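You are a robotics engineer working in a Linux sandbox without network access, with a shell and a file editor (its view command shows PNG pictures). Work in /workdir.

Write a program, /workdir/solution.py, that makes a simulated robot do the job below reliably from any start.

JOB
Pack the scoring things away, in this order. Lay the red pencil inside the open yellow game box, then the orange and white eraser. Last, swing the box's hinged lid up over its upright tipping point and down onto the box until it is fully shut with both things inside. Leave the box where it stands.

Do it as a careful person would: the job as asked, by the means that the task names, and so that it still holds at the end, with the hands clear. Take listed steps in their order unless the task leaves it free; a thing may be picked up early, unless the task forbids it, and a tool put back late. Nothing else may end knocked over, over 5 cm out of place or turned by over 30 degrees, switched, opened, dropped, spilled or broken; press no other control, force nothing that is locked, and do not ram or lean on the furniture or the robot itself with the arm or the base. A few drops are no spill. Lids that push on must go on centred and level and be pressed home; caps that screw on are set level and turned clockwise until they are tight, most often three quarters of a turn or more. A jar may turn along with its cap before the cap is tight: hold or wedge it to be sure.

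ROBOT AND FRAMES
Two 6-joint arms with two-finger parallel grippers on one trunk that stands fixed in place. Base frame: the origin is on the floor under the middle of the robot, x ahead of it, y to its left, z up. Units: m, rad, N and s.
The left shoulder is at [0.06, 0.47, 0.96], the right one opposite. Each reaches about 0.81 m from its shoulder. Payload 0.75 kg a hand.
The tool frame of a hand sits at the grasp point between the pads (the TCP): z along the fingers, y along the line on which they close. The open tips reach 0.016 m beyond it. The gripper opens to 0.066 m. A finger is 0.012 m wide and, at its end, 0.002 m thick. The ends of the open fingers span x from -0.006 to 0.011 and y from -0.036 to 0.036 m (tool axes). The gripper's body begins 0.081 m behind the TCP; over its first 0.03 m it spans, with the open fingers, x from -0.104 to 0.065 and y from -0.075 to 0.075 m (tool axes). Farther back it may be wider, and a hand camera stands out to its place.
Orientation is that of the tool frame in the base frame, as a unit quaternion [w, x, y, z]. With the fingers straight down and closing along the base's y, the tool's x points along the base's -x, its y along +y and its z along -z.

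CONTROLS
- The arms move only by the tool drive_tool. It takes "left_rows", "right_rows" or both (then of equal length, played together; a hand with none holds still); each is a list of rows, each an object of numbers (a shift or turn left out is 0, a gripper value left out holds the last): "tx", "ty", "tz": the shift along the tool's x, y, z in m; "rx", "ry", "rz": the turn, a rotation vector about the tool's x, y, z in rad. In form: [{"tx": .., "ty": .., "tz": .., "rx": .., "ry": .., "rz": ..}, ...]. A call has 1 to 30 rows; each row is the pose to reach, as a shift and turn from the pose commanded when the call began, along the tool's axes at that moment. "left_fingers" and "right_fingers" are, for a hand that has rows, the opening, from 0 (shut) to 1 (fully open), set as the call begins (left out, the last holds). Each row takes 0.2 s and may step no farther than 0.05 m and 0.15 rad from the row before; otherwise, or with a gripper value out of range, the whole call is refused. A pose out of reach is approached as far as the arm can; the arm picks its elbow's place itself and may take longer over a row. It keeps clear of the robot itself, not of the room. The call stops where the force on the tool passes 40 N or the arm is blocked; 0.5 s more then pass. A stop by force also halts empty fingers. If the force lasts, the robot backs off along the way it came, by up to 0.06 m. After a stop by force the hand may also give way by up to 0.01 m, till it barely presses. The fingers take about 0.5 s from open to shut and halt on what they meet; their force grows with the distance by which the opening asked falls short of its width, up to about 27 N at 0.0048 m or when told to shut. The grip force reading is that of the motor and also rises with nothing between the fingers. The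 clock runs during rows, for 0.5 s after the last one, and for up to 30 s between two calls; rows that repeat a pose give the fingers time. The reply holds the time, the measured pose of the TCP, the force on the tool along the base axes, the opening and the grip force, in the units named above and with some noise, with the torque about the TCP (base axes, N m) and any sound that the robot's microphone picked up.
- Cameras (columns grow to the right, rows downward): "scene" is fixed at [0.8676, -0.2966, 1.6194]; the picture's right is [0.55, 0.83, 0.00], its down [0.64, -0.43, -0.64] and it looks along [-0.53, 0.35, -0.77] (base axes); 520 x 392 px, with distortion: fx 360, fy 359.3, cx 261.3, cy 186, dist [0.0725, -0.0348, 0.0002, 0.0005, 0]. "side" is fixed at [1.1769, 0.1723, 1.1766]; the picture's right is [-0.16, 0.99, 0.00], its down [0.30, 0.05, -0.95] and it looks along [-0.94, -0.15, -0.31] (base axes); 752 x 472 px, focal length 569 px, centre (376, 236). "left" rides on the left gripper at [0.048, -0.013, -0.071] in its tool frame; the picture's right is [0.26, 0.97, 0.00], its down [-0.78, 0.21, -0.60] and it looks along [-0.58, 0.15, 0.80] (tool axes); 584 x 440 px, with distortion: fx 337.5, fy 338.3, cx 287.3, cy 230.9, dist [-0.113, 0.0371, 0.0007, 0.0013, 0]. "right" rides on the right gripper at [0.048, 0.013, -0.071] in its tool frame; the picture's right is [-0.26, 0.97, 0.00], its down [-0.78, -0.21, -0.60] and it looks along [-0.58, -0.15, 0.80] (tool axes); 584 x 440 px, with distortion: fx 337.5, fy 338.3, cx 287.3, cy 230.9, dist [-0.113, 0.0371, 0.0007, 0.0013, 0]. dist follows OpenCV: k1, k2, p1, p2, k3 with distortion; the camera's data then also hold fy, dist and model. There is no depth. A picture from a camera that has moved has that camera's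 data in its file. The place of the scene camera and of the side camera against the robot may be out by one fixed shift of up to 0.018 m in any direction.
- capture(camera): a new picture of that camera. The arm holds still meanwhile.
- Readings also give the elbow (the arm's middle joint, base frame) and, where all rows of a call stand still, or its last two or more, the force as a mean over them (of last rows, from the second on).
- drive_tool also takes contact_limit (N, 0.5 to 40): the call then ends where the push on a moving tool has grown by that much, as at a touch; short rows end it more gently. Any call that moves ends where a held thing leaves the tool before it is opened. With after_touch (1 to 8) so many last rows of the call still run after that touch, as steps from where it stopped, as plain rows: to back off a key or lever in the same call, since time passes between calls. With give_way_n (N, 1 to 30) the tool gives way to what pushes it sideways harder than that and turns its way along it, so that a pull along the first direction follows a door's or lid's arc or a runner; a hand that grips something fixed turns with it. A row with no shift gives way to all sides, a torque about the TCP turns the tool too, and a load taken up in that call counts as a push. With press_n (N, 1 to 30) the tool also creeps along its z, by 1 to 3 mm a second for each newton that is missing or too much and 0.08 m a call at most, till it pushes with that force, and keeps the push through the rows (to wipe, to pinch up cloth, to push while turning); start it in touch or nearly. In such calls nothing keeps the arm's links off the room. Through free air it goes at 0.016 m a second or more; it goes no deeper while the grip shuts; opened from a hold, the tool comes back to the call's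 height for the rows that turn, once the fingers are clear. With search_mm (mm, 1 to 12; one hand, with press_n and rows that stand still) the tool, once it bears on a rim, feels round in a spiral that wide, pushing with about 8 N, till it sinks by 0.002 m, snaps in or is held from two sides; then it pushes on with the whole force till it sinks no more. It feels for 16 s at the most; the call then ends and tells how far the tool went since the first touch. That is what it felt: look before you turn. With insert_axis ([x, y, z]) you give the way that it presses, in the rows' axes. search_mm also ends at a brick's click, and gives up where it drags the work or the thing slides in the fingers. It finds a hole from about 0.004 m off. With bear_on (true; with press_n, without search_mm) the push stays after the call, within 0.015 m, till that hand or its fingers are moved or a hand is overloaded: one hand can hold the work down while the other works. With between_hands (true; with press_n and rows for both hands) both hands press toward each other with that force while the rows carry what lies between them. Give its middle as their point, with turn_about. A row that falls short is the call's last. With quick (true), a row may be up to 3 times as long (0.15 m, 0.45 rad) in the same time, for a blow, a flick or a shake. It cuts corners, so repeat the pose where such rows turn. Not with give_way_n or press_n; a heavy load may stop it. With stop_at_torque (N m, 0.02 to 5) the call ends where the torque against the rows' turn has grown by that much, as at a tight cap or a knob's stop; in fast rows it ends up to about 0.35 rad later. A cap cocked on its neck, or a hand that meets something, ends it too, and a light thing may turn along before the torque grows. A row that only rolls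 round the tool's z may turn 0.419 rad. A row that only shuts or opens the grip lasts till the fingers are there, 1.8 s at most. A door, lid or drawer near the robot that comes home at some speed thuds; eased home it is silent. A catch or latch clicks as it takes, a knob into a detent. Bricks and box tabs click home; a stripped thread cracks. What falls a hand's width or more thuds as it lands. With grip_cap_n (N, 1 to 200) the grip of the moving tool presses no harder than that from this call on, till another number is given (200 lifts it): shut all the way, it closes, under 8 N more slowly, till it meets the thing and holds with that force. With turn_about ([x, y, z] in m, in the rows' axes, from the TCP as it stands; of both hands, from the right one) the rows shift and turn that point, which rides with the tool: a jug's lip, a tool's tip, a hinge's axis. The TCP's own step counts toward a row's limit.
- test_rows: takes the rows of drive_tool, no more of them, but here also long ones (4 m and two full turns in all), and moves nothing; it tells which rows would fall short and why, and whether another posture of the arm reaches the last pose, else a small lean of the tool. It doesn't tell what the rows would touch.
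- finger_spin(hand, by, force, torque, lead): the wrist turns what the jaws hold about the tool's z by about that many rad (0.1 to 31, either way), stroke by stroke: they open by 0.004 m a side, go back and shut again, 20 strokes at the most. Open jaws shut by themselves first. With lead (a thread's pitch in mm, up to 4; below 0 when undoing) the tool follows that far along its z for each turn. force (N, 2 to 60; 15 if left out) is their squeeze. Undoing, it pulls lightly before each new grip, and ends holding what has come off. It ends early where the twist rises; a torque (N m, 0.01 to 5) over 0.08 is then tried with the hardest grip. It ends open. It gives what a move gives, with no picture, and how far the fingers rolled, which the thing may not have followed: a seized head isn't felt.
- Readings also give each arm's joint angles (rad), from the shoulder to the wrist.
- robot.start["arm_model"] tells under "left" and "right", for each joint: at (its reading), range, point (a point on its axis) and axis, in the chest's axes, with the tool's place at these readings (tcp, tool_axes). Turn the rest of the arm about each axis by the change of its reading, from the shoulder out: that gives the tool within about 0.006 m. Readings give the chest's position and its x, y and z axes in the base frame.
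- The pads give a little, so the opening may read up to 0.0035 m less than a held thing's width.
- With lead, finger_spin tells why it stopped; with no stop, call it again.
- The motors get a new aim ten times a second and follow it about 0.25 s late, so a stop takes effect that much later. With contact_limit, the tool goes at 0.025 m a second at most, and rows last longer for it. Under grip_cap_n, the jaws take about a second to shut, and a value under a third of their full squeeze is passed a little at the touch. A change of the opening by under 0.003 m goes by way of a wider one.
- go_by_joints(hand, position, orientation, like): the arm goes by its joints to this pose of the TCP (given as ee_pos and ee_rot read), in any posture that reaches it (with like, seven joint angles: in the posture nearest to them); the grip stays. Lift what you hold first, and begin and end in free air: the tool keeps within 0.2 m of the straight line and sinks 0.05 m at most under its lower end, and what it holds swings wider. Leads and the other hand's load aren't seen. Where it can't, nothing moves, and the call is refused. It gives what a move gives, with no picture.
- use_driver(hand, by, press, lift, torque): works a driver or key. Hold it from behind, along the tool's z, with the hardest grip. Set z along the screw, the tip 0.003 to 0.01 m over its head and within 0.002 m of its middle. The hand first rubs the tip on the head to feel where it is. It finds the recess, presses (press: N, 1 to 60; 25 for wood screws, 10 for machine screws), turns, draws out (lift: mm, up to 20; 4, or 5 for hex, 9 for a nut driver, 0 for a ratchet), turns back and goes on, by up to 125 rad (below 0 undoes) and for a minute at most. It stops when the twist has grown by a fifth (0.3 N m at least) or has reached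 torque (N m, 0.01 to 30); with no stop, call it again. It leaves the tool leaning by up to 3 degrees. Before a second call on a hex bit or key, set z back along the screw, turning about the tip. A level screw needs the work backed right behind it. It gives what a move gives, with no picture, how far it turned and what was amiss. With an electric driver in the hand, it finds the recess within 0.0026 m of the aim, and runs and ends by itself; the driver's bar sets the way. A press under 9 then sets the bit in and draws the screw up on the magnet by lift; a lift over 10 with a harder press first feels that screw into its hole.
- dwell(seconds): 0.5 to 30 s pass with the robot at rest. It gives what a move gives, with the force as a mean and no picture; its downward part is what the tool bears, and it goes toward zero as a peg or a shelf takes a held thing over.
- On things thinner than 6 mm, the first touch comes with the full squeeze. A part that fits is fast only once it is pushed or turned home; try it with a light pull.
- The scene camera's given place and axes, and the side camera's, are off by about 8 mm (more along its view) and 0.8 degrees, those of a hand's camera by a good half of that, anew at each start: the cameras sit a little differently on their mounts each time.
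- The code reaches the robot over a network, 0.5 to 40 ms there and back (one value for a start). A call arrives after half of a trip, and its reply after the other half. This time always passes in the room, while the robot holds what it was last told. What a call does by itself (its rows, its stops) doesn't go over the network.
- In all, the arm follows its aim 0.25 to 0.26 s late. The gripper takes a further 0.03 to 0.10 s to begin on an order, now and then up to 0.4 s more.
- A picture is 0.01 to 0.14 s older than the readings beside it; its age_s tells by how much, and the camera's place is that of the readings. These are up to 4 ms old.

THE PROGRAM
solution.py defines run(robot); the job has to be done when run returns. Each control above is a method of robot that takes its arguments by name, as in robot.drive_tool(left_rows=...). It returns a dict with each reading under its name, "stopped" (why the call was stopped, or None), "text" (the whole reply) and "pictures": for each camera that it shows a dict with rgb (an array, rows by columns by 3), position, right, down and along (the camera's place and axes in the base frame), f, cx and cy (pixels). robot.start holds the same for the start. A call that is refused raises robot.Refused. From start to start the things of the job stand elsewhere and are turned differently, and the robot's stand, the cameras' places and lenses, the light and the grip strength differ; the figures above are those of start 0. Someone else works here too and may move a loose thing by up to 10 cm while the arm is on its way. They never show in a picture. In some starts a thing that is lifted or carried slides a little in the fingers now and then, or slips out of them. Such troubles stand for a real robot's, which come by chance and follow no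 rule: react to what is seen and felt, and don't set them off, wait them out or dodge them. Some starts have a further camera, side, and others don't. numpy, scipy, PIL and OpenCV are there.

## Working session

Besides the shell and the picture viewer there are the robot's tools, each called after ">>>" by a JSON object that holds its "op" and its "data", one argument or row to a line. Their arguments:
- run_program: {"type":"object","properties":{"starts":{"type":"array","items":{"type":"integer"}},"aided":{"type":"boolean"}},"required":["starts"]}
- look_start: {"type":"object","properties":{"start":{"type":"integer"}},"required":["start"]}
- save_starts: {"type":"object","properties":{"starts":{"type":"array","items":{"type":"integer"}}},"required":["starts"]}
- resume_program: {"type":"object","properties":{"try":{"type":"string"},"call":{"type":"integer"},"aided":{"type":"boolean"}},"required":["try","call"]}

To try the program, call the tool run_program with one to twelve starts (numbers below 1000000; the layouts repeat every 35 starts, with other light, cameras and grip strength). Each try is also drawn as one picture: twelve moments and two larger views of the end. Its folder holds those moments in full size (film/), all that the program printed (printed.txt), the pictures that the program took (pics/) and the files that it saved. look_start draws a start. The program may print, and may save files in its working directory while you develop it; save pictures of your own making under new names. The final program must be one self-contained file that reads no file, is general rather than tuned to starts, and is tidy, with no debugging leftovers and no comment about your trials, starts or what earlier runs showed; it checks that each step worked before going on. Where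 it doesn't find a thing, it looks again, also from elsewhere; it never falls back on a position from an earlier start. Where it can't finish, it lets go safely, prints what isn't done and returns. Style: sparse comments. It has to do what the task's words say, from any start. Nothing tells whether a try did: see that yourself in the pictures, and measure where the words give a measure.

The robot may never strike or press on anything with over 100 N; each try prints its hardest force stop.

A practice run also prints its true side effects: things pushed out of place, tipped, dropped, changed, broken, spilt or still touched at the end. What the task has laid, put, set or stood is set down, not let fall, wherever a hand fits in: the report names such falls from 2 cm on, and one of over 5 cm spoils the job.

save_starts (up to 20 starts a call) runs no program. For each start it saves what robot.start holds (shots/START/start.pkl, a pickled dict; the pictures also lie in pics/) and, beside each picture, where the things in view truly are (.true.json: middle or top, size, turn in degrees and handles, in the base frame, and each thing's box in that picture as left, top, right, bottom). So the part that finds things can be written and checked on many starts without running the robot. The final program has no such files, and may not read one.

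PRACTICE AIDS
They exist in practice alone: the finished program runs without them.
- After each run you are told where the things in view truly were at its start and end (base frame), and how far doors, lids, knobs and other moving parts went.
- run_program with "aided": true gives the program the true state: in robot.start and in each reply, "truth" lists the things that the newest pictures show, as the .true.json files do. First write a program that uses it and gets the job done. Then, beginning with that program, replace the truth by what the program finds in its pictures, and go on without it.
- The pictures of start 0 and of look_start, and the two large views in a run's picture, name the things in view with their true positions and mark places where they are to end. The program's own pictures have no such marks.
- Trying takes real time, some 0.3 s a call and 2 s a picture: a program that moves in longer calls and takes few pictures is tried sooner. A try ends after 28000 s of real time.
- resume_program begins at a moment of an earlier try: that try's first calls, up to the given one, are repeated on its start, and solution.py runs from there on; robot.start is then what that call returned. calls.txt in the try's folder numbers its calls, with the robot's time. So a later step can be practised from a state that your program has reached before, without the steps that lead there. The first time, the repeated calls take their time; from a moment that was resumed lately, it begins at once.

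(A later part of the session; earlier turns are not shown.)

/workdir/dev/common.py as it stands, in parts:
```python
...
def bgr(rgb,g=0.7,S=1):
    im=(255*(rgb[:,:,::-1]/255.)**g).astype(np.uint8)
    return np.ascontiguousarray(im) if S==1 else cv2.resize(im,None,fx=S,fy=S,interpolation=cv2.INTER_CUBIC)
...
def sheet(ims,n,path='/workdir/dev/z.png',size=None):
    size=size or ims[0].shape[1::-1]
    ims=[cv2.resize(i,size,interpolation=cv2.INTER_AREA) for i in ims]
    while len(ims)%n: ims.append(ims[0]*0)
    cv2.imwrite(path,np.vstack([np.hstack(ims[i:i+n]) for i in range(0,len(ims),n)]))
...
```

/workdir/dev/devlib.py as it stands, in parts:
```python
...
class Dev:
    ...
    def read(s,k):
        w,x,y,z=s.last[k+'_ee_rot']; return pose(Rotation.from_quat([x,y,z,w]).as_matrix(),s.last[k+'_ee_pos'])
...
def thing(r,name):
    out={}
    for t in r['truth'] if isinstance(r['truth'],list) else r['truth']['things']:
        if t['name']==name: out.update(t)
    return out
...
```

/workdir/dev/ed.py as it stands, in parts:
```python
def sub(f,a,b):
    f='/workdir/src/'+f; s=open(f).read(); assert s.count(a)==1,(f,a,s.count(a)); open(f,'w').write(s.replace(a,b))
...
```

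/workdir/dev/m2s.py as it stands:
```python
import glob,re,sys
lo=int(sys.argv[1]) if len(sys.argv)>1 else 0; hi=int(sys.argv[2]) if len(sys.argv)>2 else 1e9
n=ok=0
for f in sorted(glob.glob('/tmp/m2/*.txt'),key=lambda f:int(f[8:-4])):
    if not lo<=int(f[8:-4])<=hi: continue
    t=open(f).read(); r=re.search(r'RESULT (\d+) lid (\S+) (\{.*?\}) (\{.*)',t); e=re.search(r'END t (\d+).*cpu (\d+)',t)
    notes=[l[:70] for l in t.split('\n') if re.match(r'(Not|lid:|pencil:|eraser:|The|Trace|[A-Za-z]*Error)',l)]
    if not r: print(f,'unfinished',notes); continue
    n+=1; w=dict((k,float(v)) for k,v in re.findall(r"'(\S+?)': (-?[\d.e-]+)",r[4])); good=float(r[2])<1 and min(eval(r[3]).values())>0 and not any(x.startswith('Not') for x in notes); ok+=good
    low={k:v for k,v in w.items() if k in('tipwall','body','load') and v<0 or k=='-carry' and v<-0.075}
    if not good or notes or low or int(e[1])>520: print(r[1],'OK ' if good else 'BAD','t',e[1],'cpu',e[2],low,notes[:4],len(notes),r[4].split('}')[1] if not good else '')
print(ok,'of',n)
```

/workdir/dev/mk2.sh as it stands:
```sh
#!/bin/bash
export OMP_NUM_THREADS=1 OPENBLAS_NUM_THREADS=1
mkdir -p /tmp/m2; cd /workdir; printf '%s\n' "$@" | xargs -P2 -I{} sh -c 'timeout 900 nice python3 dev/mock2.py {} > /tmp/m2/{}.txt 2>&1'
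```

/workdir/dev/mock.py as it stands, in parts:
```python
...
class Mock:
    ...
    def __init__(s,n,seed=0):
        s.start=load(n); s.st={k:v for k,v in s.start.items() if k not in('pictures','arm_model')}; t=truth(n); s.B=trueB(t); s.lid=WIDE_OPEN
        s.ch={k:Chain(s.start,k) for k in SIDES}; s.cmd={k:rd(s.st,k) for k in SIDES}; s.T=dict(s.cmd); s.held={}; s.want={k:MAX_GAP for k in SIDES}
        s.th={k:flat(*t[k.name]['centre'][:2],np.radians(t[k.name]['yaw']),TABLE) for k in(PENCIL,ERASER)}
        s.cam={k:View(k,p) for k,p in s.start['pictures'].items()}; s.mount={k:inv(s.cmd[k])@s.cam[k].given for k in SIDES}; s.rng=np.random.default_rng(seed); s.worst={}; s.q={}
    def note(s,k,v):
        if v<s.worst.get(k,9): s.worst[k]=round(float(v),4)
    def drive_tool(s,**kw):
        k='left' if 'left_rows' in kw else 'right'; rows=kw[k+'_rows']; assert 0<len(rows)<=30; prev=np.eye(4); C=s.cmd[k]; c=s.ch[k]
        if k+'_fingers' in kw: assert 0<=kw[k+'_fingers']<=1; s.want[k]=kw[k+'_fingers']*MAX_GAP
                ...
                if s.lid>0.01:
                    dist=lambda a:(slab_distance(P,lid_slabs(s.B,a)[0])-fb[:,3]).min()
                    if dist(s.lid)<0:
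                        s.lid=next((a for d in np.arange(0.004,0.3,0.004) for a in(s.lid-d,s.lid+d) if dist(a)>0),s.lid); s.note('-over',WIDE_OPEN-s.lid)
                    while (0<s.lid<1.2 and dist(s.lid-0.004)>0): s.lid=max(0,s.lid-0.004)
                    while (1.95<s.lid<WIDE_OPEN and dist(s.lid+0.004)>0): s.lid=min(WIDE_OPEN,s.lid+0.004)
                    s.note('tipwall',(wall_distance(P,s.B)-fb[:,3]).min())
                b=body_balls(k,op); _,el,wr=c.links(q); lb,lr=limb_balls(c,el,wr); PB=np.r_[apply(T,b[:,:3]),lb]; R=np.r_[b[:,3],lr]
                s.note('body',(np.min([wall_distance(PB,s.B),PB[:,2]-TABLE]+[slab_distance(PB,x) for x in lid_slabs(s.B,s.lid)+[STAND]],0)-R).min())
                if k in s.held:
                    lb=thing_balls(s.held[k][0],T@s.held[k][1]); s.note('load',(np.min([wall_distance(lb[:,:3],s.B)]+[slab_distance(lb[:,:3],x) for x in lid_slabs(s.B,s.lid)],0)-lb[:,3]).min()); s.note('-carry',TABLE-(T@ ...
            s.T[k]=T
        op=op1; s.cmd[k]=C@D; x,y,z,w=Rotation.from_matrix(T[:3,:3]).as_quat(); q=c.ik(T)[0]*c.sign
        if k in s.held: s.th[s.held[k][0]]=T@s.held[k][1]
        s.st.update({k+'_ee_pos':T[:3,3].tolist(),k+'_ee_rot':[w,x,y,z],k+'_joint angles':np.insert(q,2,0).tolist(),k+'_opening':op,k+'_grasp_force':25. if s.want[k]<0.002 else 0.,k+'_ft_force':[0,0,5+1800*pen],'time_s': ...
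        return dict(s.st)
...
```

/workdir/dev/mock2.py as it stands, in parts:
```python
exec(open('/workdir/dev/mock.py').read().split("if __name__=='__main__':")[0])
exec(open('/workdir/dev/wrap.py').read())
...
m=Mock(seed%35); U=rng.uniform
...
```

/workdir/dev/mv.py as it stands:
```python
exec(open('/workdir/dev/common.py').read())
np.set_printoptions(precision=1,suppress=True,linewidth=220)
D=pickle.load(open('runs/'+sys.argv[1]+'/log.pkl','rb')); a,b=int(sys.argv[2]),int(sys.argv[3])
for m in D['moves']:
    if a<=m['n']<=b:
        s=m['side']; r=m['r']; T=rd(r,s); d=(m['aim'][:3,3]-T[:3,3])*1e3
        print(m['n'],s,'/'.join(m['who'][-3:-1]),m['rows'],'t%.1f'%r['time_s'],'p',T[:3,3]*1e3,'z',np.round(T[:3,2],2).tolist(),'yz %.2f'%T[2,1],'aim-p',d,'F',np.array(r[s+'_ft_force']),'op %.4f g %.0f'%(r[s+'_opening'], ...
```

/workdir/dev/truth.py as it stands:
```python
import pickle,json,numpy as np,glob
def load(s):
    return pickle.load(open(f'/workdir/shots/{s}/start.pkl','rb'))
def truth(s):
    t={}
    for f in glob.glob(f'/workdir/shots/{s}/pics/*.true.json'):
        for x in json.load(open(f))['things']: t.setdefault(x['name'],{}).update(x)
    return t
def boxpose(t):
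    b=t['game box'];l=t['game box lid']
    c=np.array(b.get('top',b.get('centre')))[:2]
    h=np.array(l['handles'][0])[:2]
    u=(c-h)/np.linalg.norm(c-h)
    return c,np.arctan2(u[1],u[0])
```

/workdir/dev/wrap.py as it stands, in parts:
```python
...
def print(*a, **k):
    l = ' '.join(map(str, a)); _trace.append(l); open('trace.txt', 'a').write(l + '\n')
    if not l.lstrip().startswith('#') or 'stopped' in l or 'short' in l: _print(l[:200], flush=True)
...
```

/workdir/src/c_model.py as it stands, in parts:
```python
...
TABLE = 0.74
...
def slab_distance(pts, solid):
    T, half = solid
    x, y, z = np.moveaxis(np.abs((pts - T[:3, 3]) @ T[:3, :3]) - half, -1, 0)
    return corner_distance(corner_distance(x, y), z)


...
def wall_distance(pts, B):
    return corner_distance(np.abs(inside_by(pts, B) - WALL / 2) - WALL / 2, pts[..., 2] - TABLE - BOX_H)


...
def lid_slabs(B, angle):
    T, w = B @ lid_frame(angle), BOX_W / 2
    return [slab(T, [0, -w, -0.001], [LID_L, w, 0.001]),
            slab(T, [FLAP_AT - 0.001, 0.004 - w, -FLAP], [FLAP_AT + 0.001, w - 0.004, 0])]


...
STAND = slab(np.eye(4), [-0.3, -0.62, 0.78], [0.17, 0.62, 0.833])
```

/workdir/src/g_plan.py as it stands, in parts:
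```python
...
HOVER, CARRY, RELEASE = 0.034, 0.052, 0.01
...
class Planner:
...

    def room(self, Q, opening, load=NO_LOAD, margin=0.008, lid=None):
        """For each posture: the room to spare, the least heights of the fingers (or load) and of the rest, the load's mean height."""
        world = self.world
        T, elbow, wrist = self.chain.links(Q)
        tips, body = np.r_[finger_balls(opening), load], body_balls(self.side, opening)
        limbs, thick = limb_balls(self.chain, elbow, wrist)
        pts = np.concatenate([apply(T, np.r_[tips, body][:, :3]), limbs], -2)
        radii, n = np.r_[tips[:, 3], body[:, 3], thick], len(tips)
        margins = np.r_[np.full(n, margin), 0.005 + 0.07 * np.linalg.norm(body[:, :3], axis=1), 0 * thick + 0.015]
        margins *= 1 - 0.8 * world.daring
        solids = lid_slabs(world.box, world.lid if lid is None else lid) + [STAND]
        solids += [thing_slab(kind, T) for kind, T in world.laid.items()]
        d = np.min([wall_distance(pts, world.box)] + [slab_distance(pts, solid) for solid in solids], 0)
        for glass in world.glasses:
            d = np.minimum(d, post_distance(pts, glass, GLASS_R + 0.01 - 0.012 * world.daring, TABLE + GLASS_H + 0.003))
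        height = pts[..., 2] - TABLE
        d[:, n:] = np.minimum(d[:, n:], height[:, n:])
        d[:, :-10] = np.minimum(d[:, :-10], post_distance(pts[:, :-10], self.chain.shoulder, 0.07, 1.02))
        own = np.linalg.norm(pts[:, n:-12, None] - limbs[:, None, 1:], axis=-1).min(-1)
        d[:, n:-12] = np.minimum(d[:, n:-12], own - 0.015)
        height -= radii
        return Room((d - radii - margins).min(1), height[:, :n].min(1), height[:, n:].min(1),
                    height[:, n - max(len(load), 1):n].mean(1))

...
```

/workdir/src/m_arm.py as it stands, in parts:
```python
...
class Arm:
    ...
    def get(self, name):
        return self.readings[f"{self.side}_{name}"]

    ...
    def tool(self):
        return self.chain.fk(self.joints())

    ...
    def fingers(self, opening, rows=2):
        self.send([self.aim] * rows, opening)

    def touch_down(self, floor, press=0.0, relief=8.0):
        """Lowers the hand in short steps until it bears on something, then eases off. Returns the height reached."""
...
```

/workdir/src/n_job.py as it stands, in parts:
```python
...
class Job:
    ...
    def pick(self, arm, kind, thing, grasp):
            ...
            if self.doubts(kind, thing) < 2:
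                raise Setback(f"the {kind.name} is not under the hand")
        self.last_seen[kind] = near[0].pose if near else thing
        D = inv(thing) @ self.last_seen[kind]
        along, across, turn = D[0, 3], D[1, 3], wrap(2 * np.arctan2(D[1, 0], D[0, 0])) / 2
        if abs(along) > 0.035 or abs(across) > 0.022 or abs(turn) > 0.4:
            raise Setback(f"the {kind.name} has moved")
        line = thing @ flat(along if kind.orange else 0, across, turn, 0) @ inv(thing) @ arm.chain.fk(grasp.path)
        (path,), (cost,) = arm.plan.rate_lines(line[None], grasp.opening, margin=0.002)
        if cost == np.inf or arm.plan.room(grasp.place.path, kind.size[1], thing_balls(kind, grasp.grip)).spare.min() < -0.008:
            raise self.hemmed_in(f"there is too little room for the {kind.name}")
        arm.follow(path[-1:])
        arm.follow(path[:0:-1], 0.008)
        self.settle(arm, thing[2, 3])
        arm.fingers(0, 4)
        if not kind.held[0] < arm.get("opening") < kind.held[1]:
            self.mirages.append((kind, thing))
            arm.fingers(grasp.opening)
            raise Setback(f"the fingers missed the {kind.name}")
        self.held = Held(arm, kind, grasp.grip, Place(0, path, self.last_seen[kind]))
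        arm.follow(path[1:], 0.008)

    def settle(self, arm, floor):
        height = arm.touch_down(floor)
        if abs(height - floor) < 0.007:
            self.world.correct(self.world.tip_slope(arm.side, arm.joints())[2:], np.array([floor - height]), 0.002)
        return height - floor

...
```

```bash
cd /workdir; python3 dev/mv.py 019_start206 72 88; python3 - <<'EOF'
exec(open('/workdir/dev/common.py').read())
ims=[bgr(cv2.imread('runs/019_start206/c%03d.png'%i)[:,:,::-1]) for i in range(14,20)]
sheet(ims,3,'/tmp/a.png',(480,362))
EOF
python3 dev/m2s.py; for s in 1004 1010; do grep -E 'RESULT|swing \[|choose' /tmp/m2/$s.txt /tmp/m2/$s/trace.txt | cut -d: -f2- | cut -c1-330; done
```

```text
72 left pick/fingers 1 t144.5 p [ 414.   373.8 1004.1] z [0.17, 0.05, -0.98] yz 0.09 aim-p [ 1.4 -1.  13.1] F [ 3.8 -0.5  1.6] op 0.0500 g 0 
73 left take/follow 30 t152.6 p [368.5 348.2 823.6] z [0.6, -0.49, -0.64] yz -0.30 aim-p [ 46.9  24.6 193.6] F [1.6 2.2 4.4] op 0.0500 g 0 
74 left take/follow 4 t153.9 p [354.3 345.4 802.5] z [0.57, -0.43, -0.7] yz -0.29 aim-p [12.1  4.  19.3] F [3.4 0.6 6.2] op 0.0500 g 0 
76 left pick/follow 5 t156.3 p [358.3 334.  803.2] z [0.58, -0.42, -0.69] yz -0.30 aim-p [-6.5 12.3 -2.7] F [-8.   4.3  5.1] op 0.0500 g 0 
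77 left pick/follow 8 t158.5 p [376.  321.7 780.3] z [0.59, -0.42, -0.7] yz -0.30 aim-p [-14.7  12.5  23. ] F [-6.1  3.2  9.8] op 0.0500 g 0 
78 left g/touch_down 2 t159.4 p [376.3 321.5 778.2] z [0.59, -0.42, -0.7] yz -0.30 aim-p [ 2.6 -0.2  2.9] F [-5.3  2.5 10.2] op 0.0500 g 0 
79 left g/touch_down 2 t160.3 p [376.3 321.6 776. ] z [0.59, -0.42, -0.7] yz -0.30 aim-p [ 2.6 -0.3  3.1] F [-5.3  2.9 10.3] op 0.0500 g 0 
80 left g/touch_down 2 t161.3 p [376.1 321.3 774.7] z [0.59, -0.42, -0.7] yz -0.30 aim-p [ 2.8 -0.   2.4] F [-3.9  2.5  9.4] op 0.0500 g 0 
81 left g/touch_down 2 t162.2 p [375.9 321.3 772.8] z [0.59, -0.42, -0.69] yz -0.30 aim-p [ 3.  -0.   2.3] F [-4.7  1.6  8.6] op 0.0500 g 0 
82 left g/touch_down 2 t163.2 p [376.  321.2 772.2] z [0.59, -0.42, -0.69] yz -0.30 aim-p [2.9 0.1 0.9] F [-11.4   5.1  20.2] op 0.0496 g 0 
83 left g/touch_down 2 t164.1 p [376.4 321.5 772. ] z [0.59, -0.42, -0.69] yz -0.30 aim-p [ 2.5 -0.2 -0.9] F [-16.4   8.8  31.4] op 0.0495 g 0 
84 left touch_down/ease 2 t165.0 p [375.8 321.1 772.1] z [0.58, -0.42, -0.7] yz -0.30 aim-p [ 3.1  0.2 -3. ] F [-5.8  4.8 -3. ] op 0.0494 g 0 
85 left pick/fingers 4 t166.6 p [374.6 321.1 770.8] z [0.58, -0.41, -0.7] yz -0.29 aim-p [4.3 0.2 5.3] F [-1.2  1.5 -2.4] op 0.0000 g 22 
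86 left pick/fingers 2 t167.7 p [373.8 318.  771.7] z [0.58, -0.42, -0.7] yz -0.30 aim-p [5.1 3.3 4.4] F [-6.4 -1.4 -3.4] op 0.0490 g 0 
87 left line/follow 9 t170.0 p [343.2 339.4 815.4] z [0.58, -0.43, -0.69] yz -0.31 aim-p [ 35.7 -18.1 -39.3] F [  7.8  -2.1 -14.8] op 0.0497 g 0 
88 left take/follow 29 t177.8 p [ 381.7  411.8 1021.6] z [-0.35, -0.21, -0.91] yz -0.37 aim-p [ -37.6  -70.7 -201. ] F [-14.5   0.9  -6.2] op 0.0497 g 0 
1001 BAD t 629 cpu 312 {} ['eraser: no hand can get at the eraser', 'eraser: the fingers missed the eraser', 'eraser: the fingers missed the eraser', 'eraser: the fingers missed the eraser'] 12  box 0.486 -0.146 -94 
1003 OK  t 312 cpu 61 {} ['pencil: the right arm fell short'] 1 
1004 OK  t 180 cpu 36 {'tipwall': -0.0007, 'body': -0.013} [] 0 
1007 OK  t 184 cpu 36 {'tipwall': -0.0003, 'body': -0.0029} [] 0 
1010 OK  t 192 cpu 29 {'body': -0.0092} [] 0 
1013 OK  t 340 cpu 62 {'-carry': -0.0789} [] 0 
1014 OK  t 288 cpu 59 {'-carry': -0.1999} [] 0 
1018 OK  t 192 cpu 37 {'-carry': -0.0955} [] 0 
1020 OK  t 175 cpu 26 {'tipwall': -0.0001} [] 0 
1022 OK  t 276 cpu 35 {'load': -0.0049, '-carry': -0.1813} ['pencil: the pencil has moved'] 1 
1023 OK  t 245 cpu 37 {'tipwall': -0.0009, 'body': -0.0018, 'load': -0.0025} [] 0 
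/tmp/m2/1024.txt unfinished []
/tmp/m2/1025.txt unfinished []
23 of 24
RESULT 1004 lid 0.0 {'pencil': 0.05, 'eraser': 0.049} {'slack': 0.1022, 'tipwall': -0.0007, 'body': -0.013, 'load': 0.0156, '-carry': -0.0731, '-drop': -0.0024, '-over': 0.008} box 0.370 -0.115 -108 p
#8 t7 choose [pencil, (0.384 -0.354 0.740 122), 0] -> [0.8709, right, grasp(c0.87 pitch -0 open 0.036 place(c0.55 (0.372 -0.114 0.744 -79)))] 
#50 t57 choose [eraser, (0.348 0.194 0.740 -82), 0] -> [4.8599, left, grasp(c4.86 pitch 40 open 0.050 place(c2.98 (0.315 -0.148 0.744 72)))] 
#83 t105 best_swing [0] -> [left, swing(c1.24 e-1 f-1 [[2.62, 0.49, -0.24, 0.2], [0.19, 0.77, 0.0, 0.12]])] 
#83 t105 best_swing [0] -> [left, swing(c1.24 e-1 f-1 [[2.62, 0.49, -0.24, 0.2], [0.19, 0.77, 0.0, 0.12]])] 
#87 t112 best_swing [0] -> [left, swing(c1.24 e-1 f-1 [[2.62, 0.49, -0.24, 0.2], [0.19, 0.77, 0.0, 0.12]])] 
#101 t145 swing [0] -> None 
RESULT 1004 lid 0.0 {'pencil': 0.05, 'eraser': 0.049} {'slack': 0.1022, 'tipwall': -0.0007, 'body': -0.013, 'load': 0.0156, '-carry': -0.0731, '-drop': -0.0024, '-over': 0.008} box 0.370 -0.115 -108 p (0.379 -0.349 0.740 121) e (0.345 0.195 0.740 -81) g 0.72 0.36
RESULT 1010 lid 0.0 {'pencil': 0.046, 'eraser': 0.052} {'slack': 0.2767, 'tipwall': 0.005, 'body': -0.0092, 'load': 0.0107, '-carry': -0.0728, '-drop': -0.0008, '-over': 0.004} box 0.388 -0.005 125 p 
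#8 t10 choose [pencil, (0.391 -0.254 0.740 30), 0] -> [1.4792, right, grasp(c1.48 pitch -10 open 0.036 place(c0.62 (0.371 -0.017 0.744 110)))] 
#53 t75 choose [eraser, (0.535 0.231 0.740 134), 0] -> [0.7649, left, grasp(c0.76 pitch -0 open 0.050 place(c0.42 (0.378 0.047 0.744 -70)))] 
#89 t117 best_swing [0] -> [right, swing(c1.07 e1 f-1 [[2.62, 0.49, -0.49, 0.2], [0.12, 0.77, 0.0, 0.2]])] 
#89 t117 best_swing [0] -> [right, swing(c1.07 e1 f-1 [[2.62, 0.49, -0.49, 0.2], [0.12, 0.77, 0.0, 0.2]])] 
#92 t126 best_swing [0] -> [right, swing(c1.07 e1 f-1 [[2.62, 0.49, -0.49, 0.2], [0.12, 0.77, 0.0, 0.2]])] 
#105 t157 swing [0] -> None 
RESULT 1010 lid 0.0 {'pencil': 0.046, 'eraser': 0.052} {'slack': 0.2767, 'tipwall': 0.005, 'body': -0.0092, 'load': 0.0107, '-carry': -0.0728, '-drop': -0.0008, '-over': 0.004} box 0.388 -0.005 125 p (0.386 -0.256 0.740 -150) e (0.533 0.230 0.740 134) g 0.58 0.48
```

View /tmp/a.png

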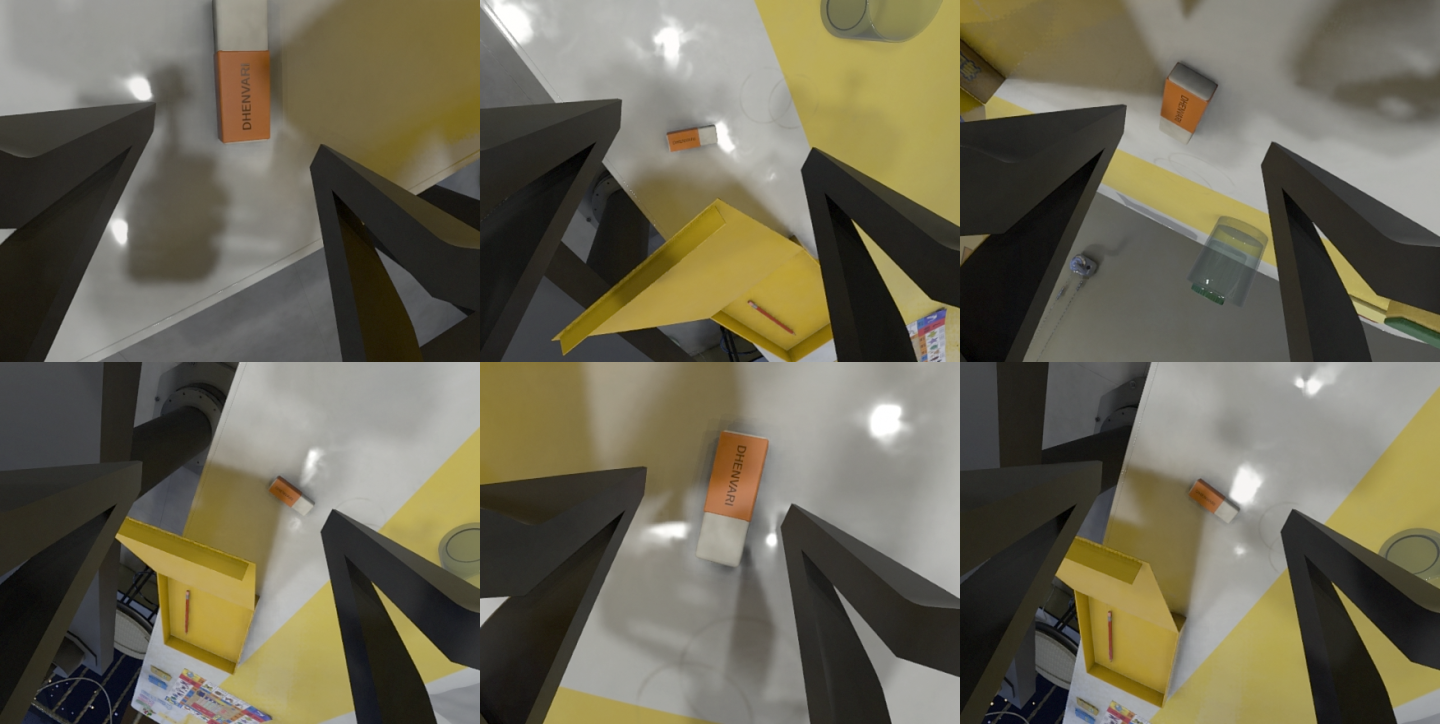

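```bash
cd /workdir; cat > /tmp/e1.py <<'EOF'
exec(open('dev/ed.py').read())
sub('n_job.py','''        self.settle(arm, thing[2, 3])
        arm.fingers(0, 4)
''','''        self.settle(arm, thing[2, 3])
        if abs(arm.tool()[2, 1]) > 0.12:
            # The lower tip of rolled fingers rises as they close.
            arm.fingers(kind.size[1] + RELEASE)
            arm.touch_down(thing[2, 3])
        arm.fingers(0, 4)
''')
sub('n_job.py',"grasp.opening, margin=0.002)","grasp.opening, grace=0.006)")
sub('g_plan.py',"margin=0.008, lid=None):","margin=0.008, lid=None, grace=0.0):")
sub('g_plan.py',"        margins *= 1 - 0.8 * world.daring\n","        margins = margins * (1 - 0.8 * world.daring) - grace * (1 - 0.5 * world.daring)\n")
s=open('dev/mock.py').read()
s=s.replace("if v<s.worst.get(k,9): s.worst[k]=round(float(v),4)","if v<s.worst.get(k,9):\n            s.worst[k]=round(float(v),4)\n            if k in('body','load','tipwall') and v<0 or k=='-carry' and v<-0.08: s.where[k]=(round(s.st['time_s']),'/'.join(f.name for f in __import__('traceback').extract_stack()[-9:-3] if f.name!='g'),'lid %.0f'%np.degrees(s.lid),what)")
s=s.replace("def note(s,k,v):","def note(s,k,v,what=''):").replace("s.worst={};","s.worst={}; s.where={};")
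s=s.replace("s.note('body',(np.min([wall_distance(PB,s.B),PB[:,2]-TABLE]+[slab_distance(PB,x) for x in lid_slabs(s.B,s.lid)+[STAND]],0)-R).min())","dd=np.array([wall_distance(PB,s.B),PB[:,2]-TABLE]+[slab_distance(PB,x) for x in lid_slabs(s.B,s.lid)+[STAND]])-R; i,j=np.unravel_index(dd.argmin(),dd.shape); s.note('body',dd.min(),(['wall','table','lid','flap','stand'][i],b[j].round(3).tolist() if j<len(b) else 'limb%d'%(j-len(b))))")
open('dev/mock.py','w').write(s)
s=open('dev/mock2.py').read(); open('dev/mock2.py','w').write(s+"print('WHERE',m.where)\n")
s=open('dev/m2s.py').read(); open('dev/m2s.py','w').write(s.replace("if not good else '')","if not good else '',*re.findall('WHERE (.*)',t))"))
EOF
pkill xargs; pkill -f mock2; sleep 1; python3 dev/m2s.py | tail -8; python3 /tmp/e1.py; dev/mk2.sh 1004 1010 1007 1022 1023 1014; python3 dev/m2s.py 1004 1023
```

```text
1014 OK  t 288 cpu 59 {'-carry': -0.1999} [] 0 
1018 OK  t 192 cpu 37 {'-carry': -0.0955} [] 0 
1020 OK  t 175 cpu 26 {'tipwall': -0.0001} [] 0 
1022 OK  t 276 cpu 35 {'load': -0.0049, '-carry': -0.1813} ['pencil: the pencil has moved'] 1 
1023 OK  t 245 cpu 37 {'tipwall': -0.0009, 'body': -0.0018, 'load': -0.0025} [] 0 
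/tmp/m2/1024.txt unfinished []
/tmp/m2/1025.txt unfinished []
23 of 24
1004 OK  t 180 cpu 31 {'tipwall': -0.0007, 'body': -0.013} [] 0  {'tipwall': (141, 'shut/swing/follow/send/drive_tool', 'lid 2', ''), 'body': (141, 'shut/swing/follow/send/drive_tool', 'lid 0', ('stand', [0.009, 0.064, -0.088, 0.016]))}
1007 OK  t 240 cpu 32 {'body': -0.0009} ['pencil: the fingers missed the pencil'] 1  {'body': (200, 'shut/swing/follow/send/drive_tool', 'lid 0', ('stand', [0.009, -0.064, -0.088, 0.016]))}
1010 OK  t 192 cpu 28 {'body': -0.0092} [] 0  {'body': (152, 'shut/swing/follow/send/drive_tool', 'lid 0', ('stand', [0.009, -0.064, -0.088, 0.016]))}
1013 OK  t 340 cpu 62 {'-carry': -0.0789} [] 0 
1014 OK  t 288 cpu 54 {'-carry': -0.1999} [] 0  {'-carry': (136, 'lay/carry/take/follow/send/drive_tool', 'lid 150', '')}
1018 OK  t 192 cpu 37 {'-carry': -0.0955} [] 0 
1020 OK  t 175 cpu 26 {'tipwall': -0.0001} [] 0 
1022 OK  t 212 cpu 26 {'load': -0.0048, '-carry': -0.1824} [] 0  {'-carry': (54, 'lay/carry/take/follow/send/drive_tool', 'lid 150', ''), 'load': (54, 'lay/carry/take/follow/send/drive_tool', 'lid 150', '')}
1023 OK  t 245 cpu 33 {'tipwall': -0.0009, 'body': -0.0018, 'load': -0.0025} [] 0  {'load': (53, 'release/touch_down/ease/send/drive_tool', 'lid 150', ''), 'tipwall': (210, 'shut/swing/follow/send/drive_tool', 'lid 1', ''), 'body': (210, 'shut/swing/follow/send/drive_tool', 'l
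20 of 20
```

```bash
cd /workdir; for s in 1001 1014 1022; do grep -E 'RESULT' /tmp/m2/$s.txt | sed 's/{.*}//'; grep -E 'choose|route \[.*arr|^eraser|^pencil|lay ' /tmp/m2/$s/trace.txt | cut -c1-200 | head -12; done; grep -B6 'fell short' /tmp/m2/1003/trace.txt | cut -c1-200; grep -B8 -A2 'missed' /tmp/m2/1007/trace.txt | cut -c1-200
```

```text
RESULT 1001 lid 100.0  box 0.486 -0.146 -94 
#8 t8 choose [pencil, (0.503 -0.536 0.740 72), 0] -> [0.9165, right, grasp(c0.92 pitch -0 open 0.036 place(c0.63 (0.465 -0.144 0.744 101)))] 
#25 t27 route [[0.626, 0.888, 1.005, 0.0, 1.249, -0.619], arr] -> route(c1.00 n64) 
#42 t47 lay [place(c0.63 (0.465 -0.144 0.744 101))] -> True 
#52 t65 choose [eraser, (0.526 0.048 0.740 -124), 0] -> [inf, None, None] 
eraser: no hand can get at the eraser
#57 t75 choose [eraser, (0.524 0.050 0.740 58), 0] -> [10.9761, left, None] 
#73 t100 choose [eraser, (0.527 0.050 0.740 -124), 1] -> [13.4699, left, grasp(c10.47 pitch -30 open 0.057 place(c7.09 (0.677 0.259 0.740 -60)))] 
eraser: the fingers missed the eraser
#94 t128 choose [eraser, (0.526 0.046 0.740 54), 1] -> [13.6951, left, grasp(c10.70 pitch -30 open 0.057 place(c7.21 (0.676 0.256 0.740 -60)))] 
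eraser: the fingers missed the eraser
#114 t151 choose [eraser, (0.526 0.045 0.740 54), 1] -> [13.7807, left, grasp(c10.78 pitch -30 open 0.057 place(c7.33 (0.676 0.255 0.740 -60)))] 
eraser: the fingers missed the eraser
RESULT 1014 lid 0.0  box 0.453 0.008 119 p (0
#8 t18 choose [pencil, (0.529 -0.251 0.740 84), 0] -> [8.0094, right, None] 
#23 t49 choose [pencil, (0.535 -0.247 0.740 84), 1] -> [7.7935, right, grasp(c4.79 pitch 20 open 0.036 place(c4.45 (0.655 -0.368 0.740 -150)))] 
#38 t66 route [[0.122, 0.823, 1.176, 0.182, 0.828, 2.637], arr] -> route(c0.31 n24) 
#52 t83 lay [place(c4.45 (0.655 -0.368 0.740 -150))] -> False 
#55 t86 choose [pencil, (0.655 -0.373 0.740 30), 0] -> [4.6089, right, None] 
#71 t118 choose [pencil, (0.652 -0.373 0.740 30), 1] -> [2.6819, right, grasp(c2.68 pitch 20 open 0.043 place(c0.86 (0.412 -0.008 0.744 -61)))] 
#87 t136 route [[0.795, 0.909, 1.007, 0.367, 1.15, 1.716], arr] -> route(c4.24 n101) 
#102 t158 lay [place(c0.86 (0.412 -0.008 0.744 -61))] -> True 
#109 t170 choose [eraser, (0.601 0.344 0.740 -150), 0] -> [1.0252, left, grasp(c1.03 pitch -10 open 0.050 place(c0.69 (0.464 0.078 0.744 -61)))] 
#126 t189 route [[-0.752, 0.792, 1.199, -0.063, 0.986, 0.339], arr] -> route(c0.51 n39) 
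#141 t207 lay [place(c0.69 (0.464 0.078 0.744 -61))] -> True 
RESULT 1022 lid 0.0  box 0.493 -0.011 73 p (0
#6 t10 choose [pencil, (0.485 -0.318 0.740 50), 0] -> [6.2698, right, grasp(c6.27 pitch 40 open 0.036 place(c3.55 (0.504 0.029 0.744 -167)))] 
#34 t47 route [[0.95, 0.717, 1.536, -0.955, 0.408, -1.558], arr] -> route(c8.72 n192) 
#52 t80 lay [place(c3.55 (0.504 0.029 0.744 -167))] -> True 
#60 t95 choose [eraser, (0.570 0.255 0.740 136), 0] -> [1.2753, left, grasp(c1.28 pitch -10 open 0.050 place(c0.94 (0.492 0.064 0.744 -17)))] 
#77 t115 route [[-0.782, 0.919, 0.953, 0.09, 1.117, -0.519], arr] -> route(c0.52 n37) 
#92 t132 lay [place(c0.94 (0.492 0.064 0.744 -17))] -> True 
#85 t124 pick [right, pencil, (0.551 -0.282 0.740 120), grasp(c2.29 pitch -30 open 0.036 place(c1.36 (0.474 0.063 0.744 52)))] -> None 
#85 t124 place [pencil, (0.003 0.000 0.018 180), [0.176, 0.956, 1.046, 0.489, 1.369, -2.073]] -> place(c1.58 (0.453 0.072 0.744 67)) 
#85 t124 route [[0.901, 0.982, 0.91, 0.196, 0.753, -0.38], arr] -> route(c1.49 n68) 
#87 t131 observe [scene] -> fit(193 0.85 n351)  box 0.440 -0.074 67.2 lid 150.1 c015 g[[0.7, 0.43]]
#87 t131 box_moved [] -> False 
#97 t140 touch_down [0.7440] -> 0.7448 
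pencil: the right arm fell short
#8 t9 locate [pencil] -> (0.393 -0.347 0.740 129) 
#8 t9 choose [pencil, (0.393 -0.347 0.740 129), 0] -> [2.1435, right, grasp(c2.14 pitch 10 open 0.036 place(c0.77 (0.385 -0.000 0.744 -61)))] 
#9 t10 route [[0.186, 0.324, 2.164, 0.406, 0.627, 0.735]] -> route(c0.59 n37) 
#11 t12 observe [right] -> None  box 0.472 -0.112 118.8 lid 151.0 c005 g[[0.72, 0.33]]
#11 t12 sightings [right, pencil, [0.392, -0.347, 0.74], [0.1700, 0.1700]] -> [(0.391 -0.350 0.740 129) s0.76 v0.78, (0.391 -0.350 0.740 129) s0.61 v0.62] 
#24 t25 touch_down [0.7400] -> 0.7392 
#24 t25 settle [right, 0.7400] -> -0.0008 
#38 t38 touch_down [0.7400] -> 0.7397 
pencil: the fingers missed the pencil
#41 t42 route [[0.027, -0.035, 1.898, 0.545, 1.411, 0.209]] -> route(c0.48 n33) 
#44 t45 observe [right] -> fit(84 0.76 n182)  box 0.472 -0.113 118.8 lid 151.0 c006 g[[0.72, 0.33]]
```

```bash
cd /workdir; ls; wc -l src/*.py; cat dev/build.sh; ls runs 2>/dev/null | tail -5
```

```text
cache
dev
old
pics
runs
shots
solution.py
src
start0
  154 src/a_kin.py
   67 src/b_cam.py
   85 src/c_model.py
  158 src/d_edges.py
  105 src/e_world.py
  163 src/f_things.py
  362 src/g_plan.py
  117 src/m_arm.py
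  429 src/n_job.py
 1640 total
#!/bin/bash
cd /workdir; if [ "$1" = final ]; then cat src/*.py > solution.py; else cat src/*.py dev/wrap.py > solution.py; fi; python3 -c "import ast;ast.parse(open('solution.py').read())"; wc -l solution.py
019_start202
019_start203
019_start204
019_start205
019_start206
```

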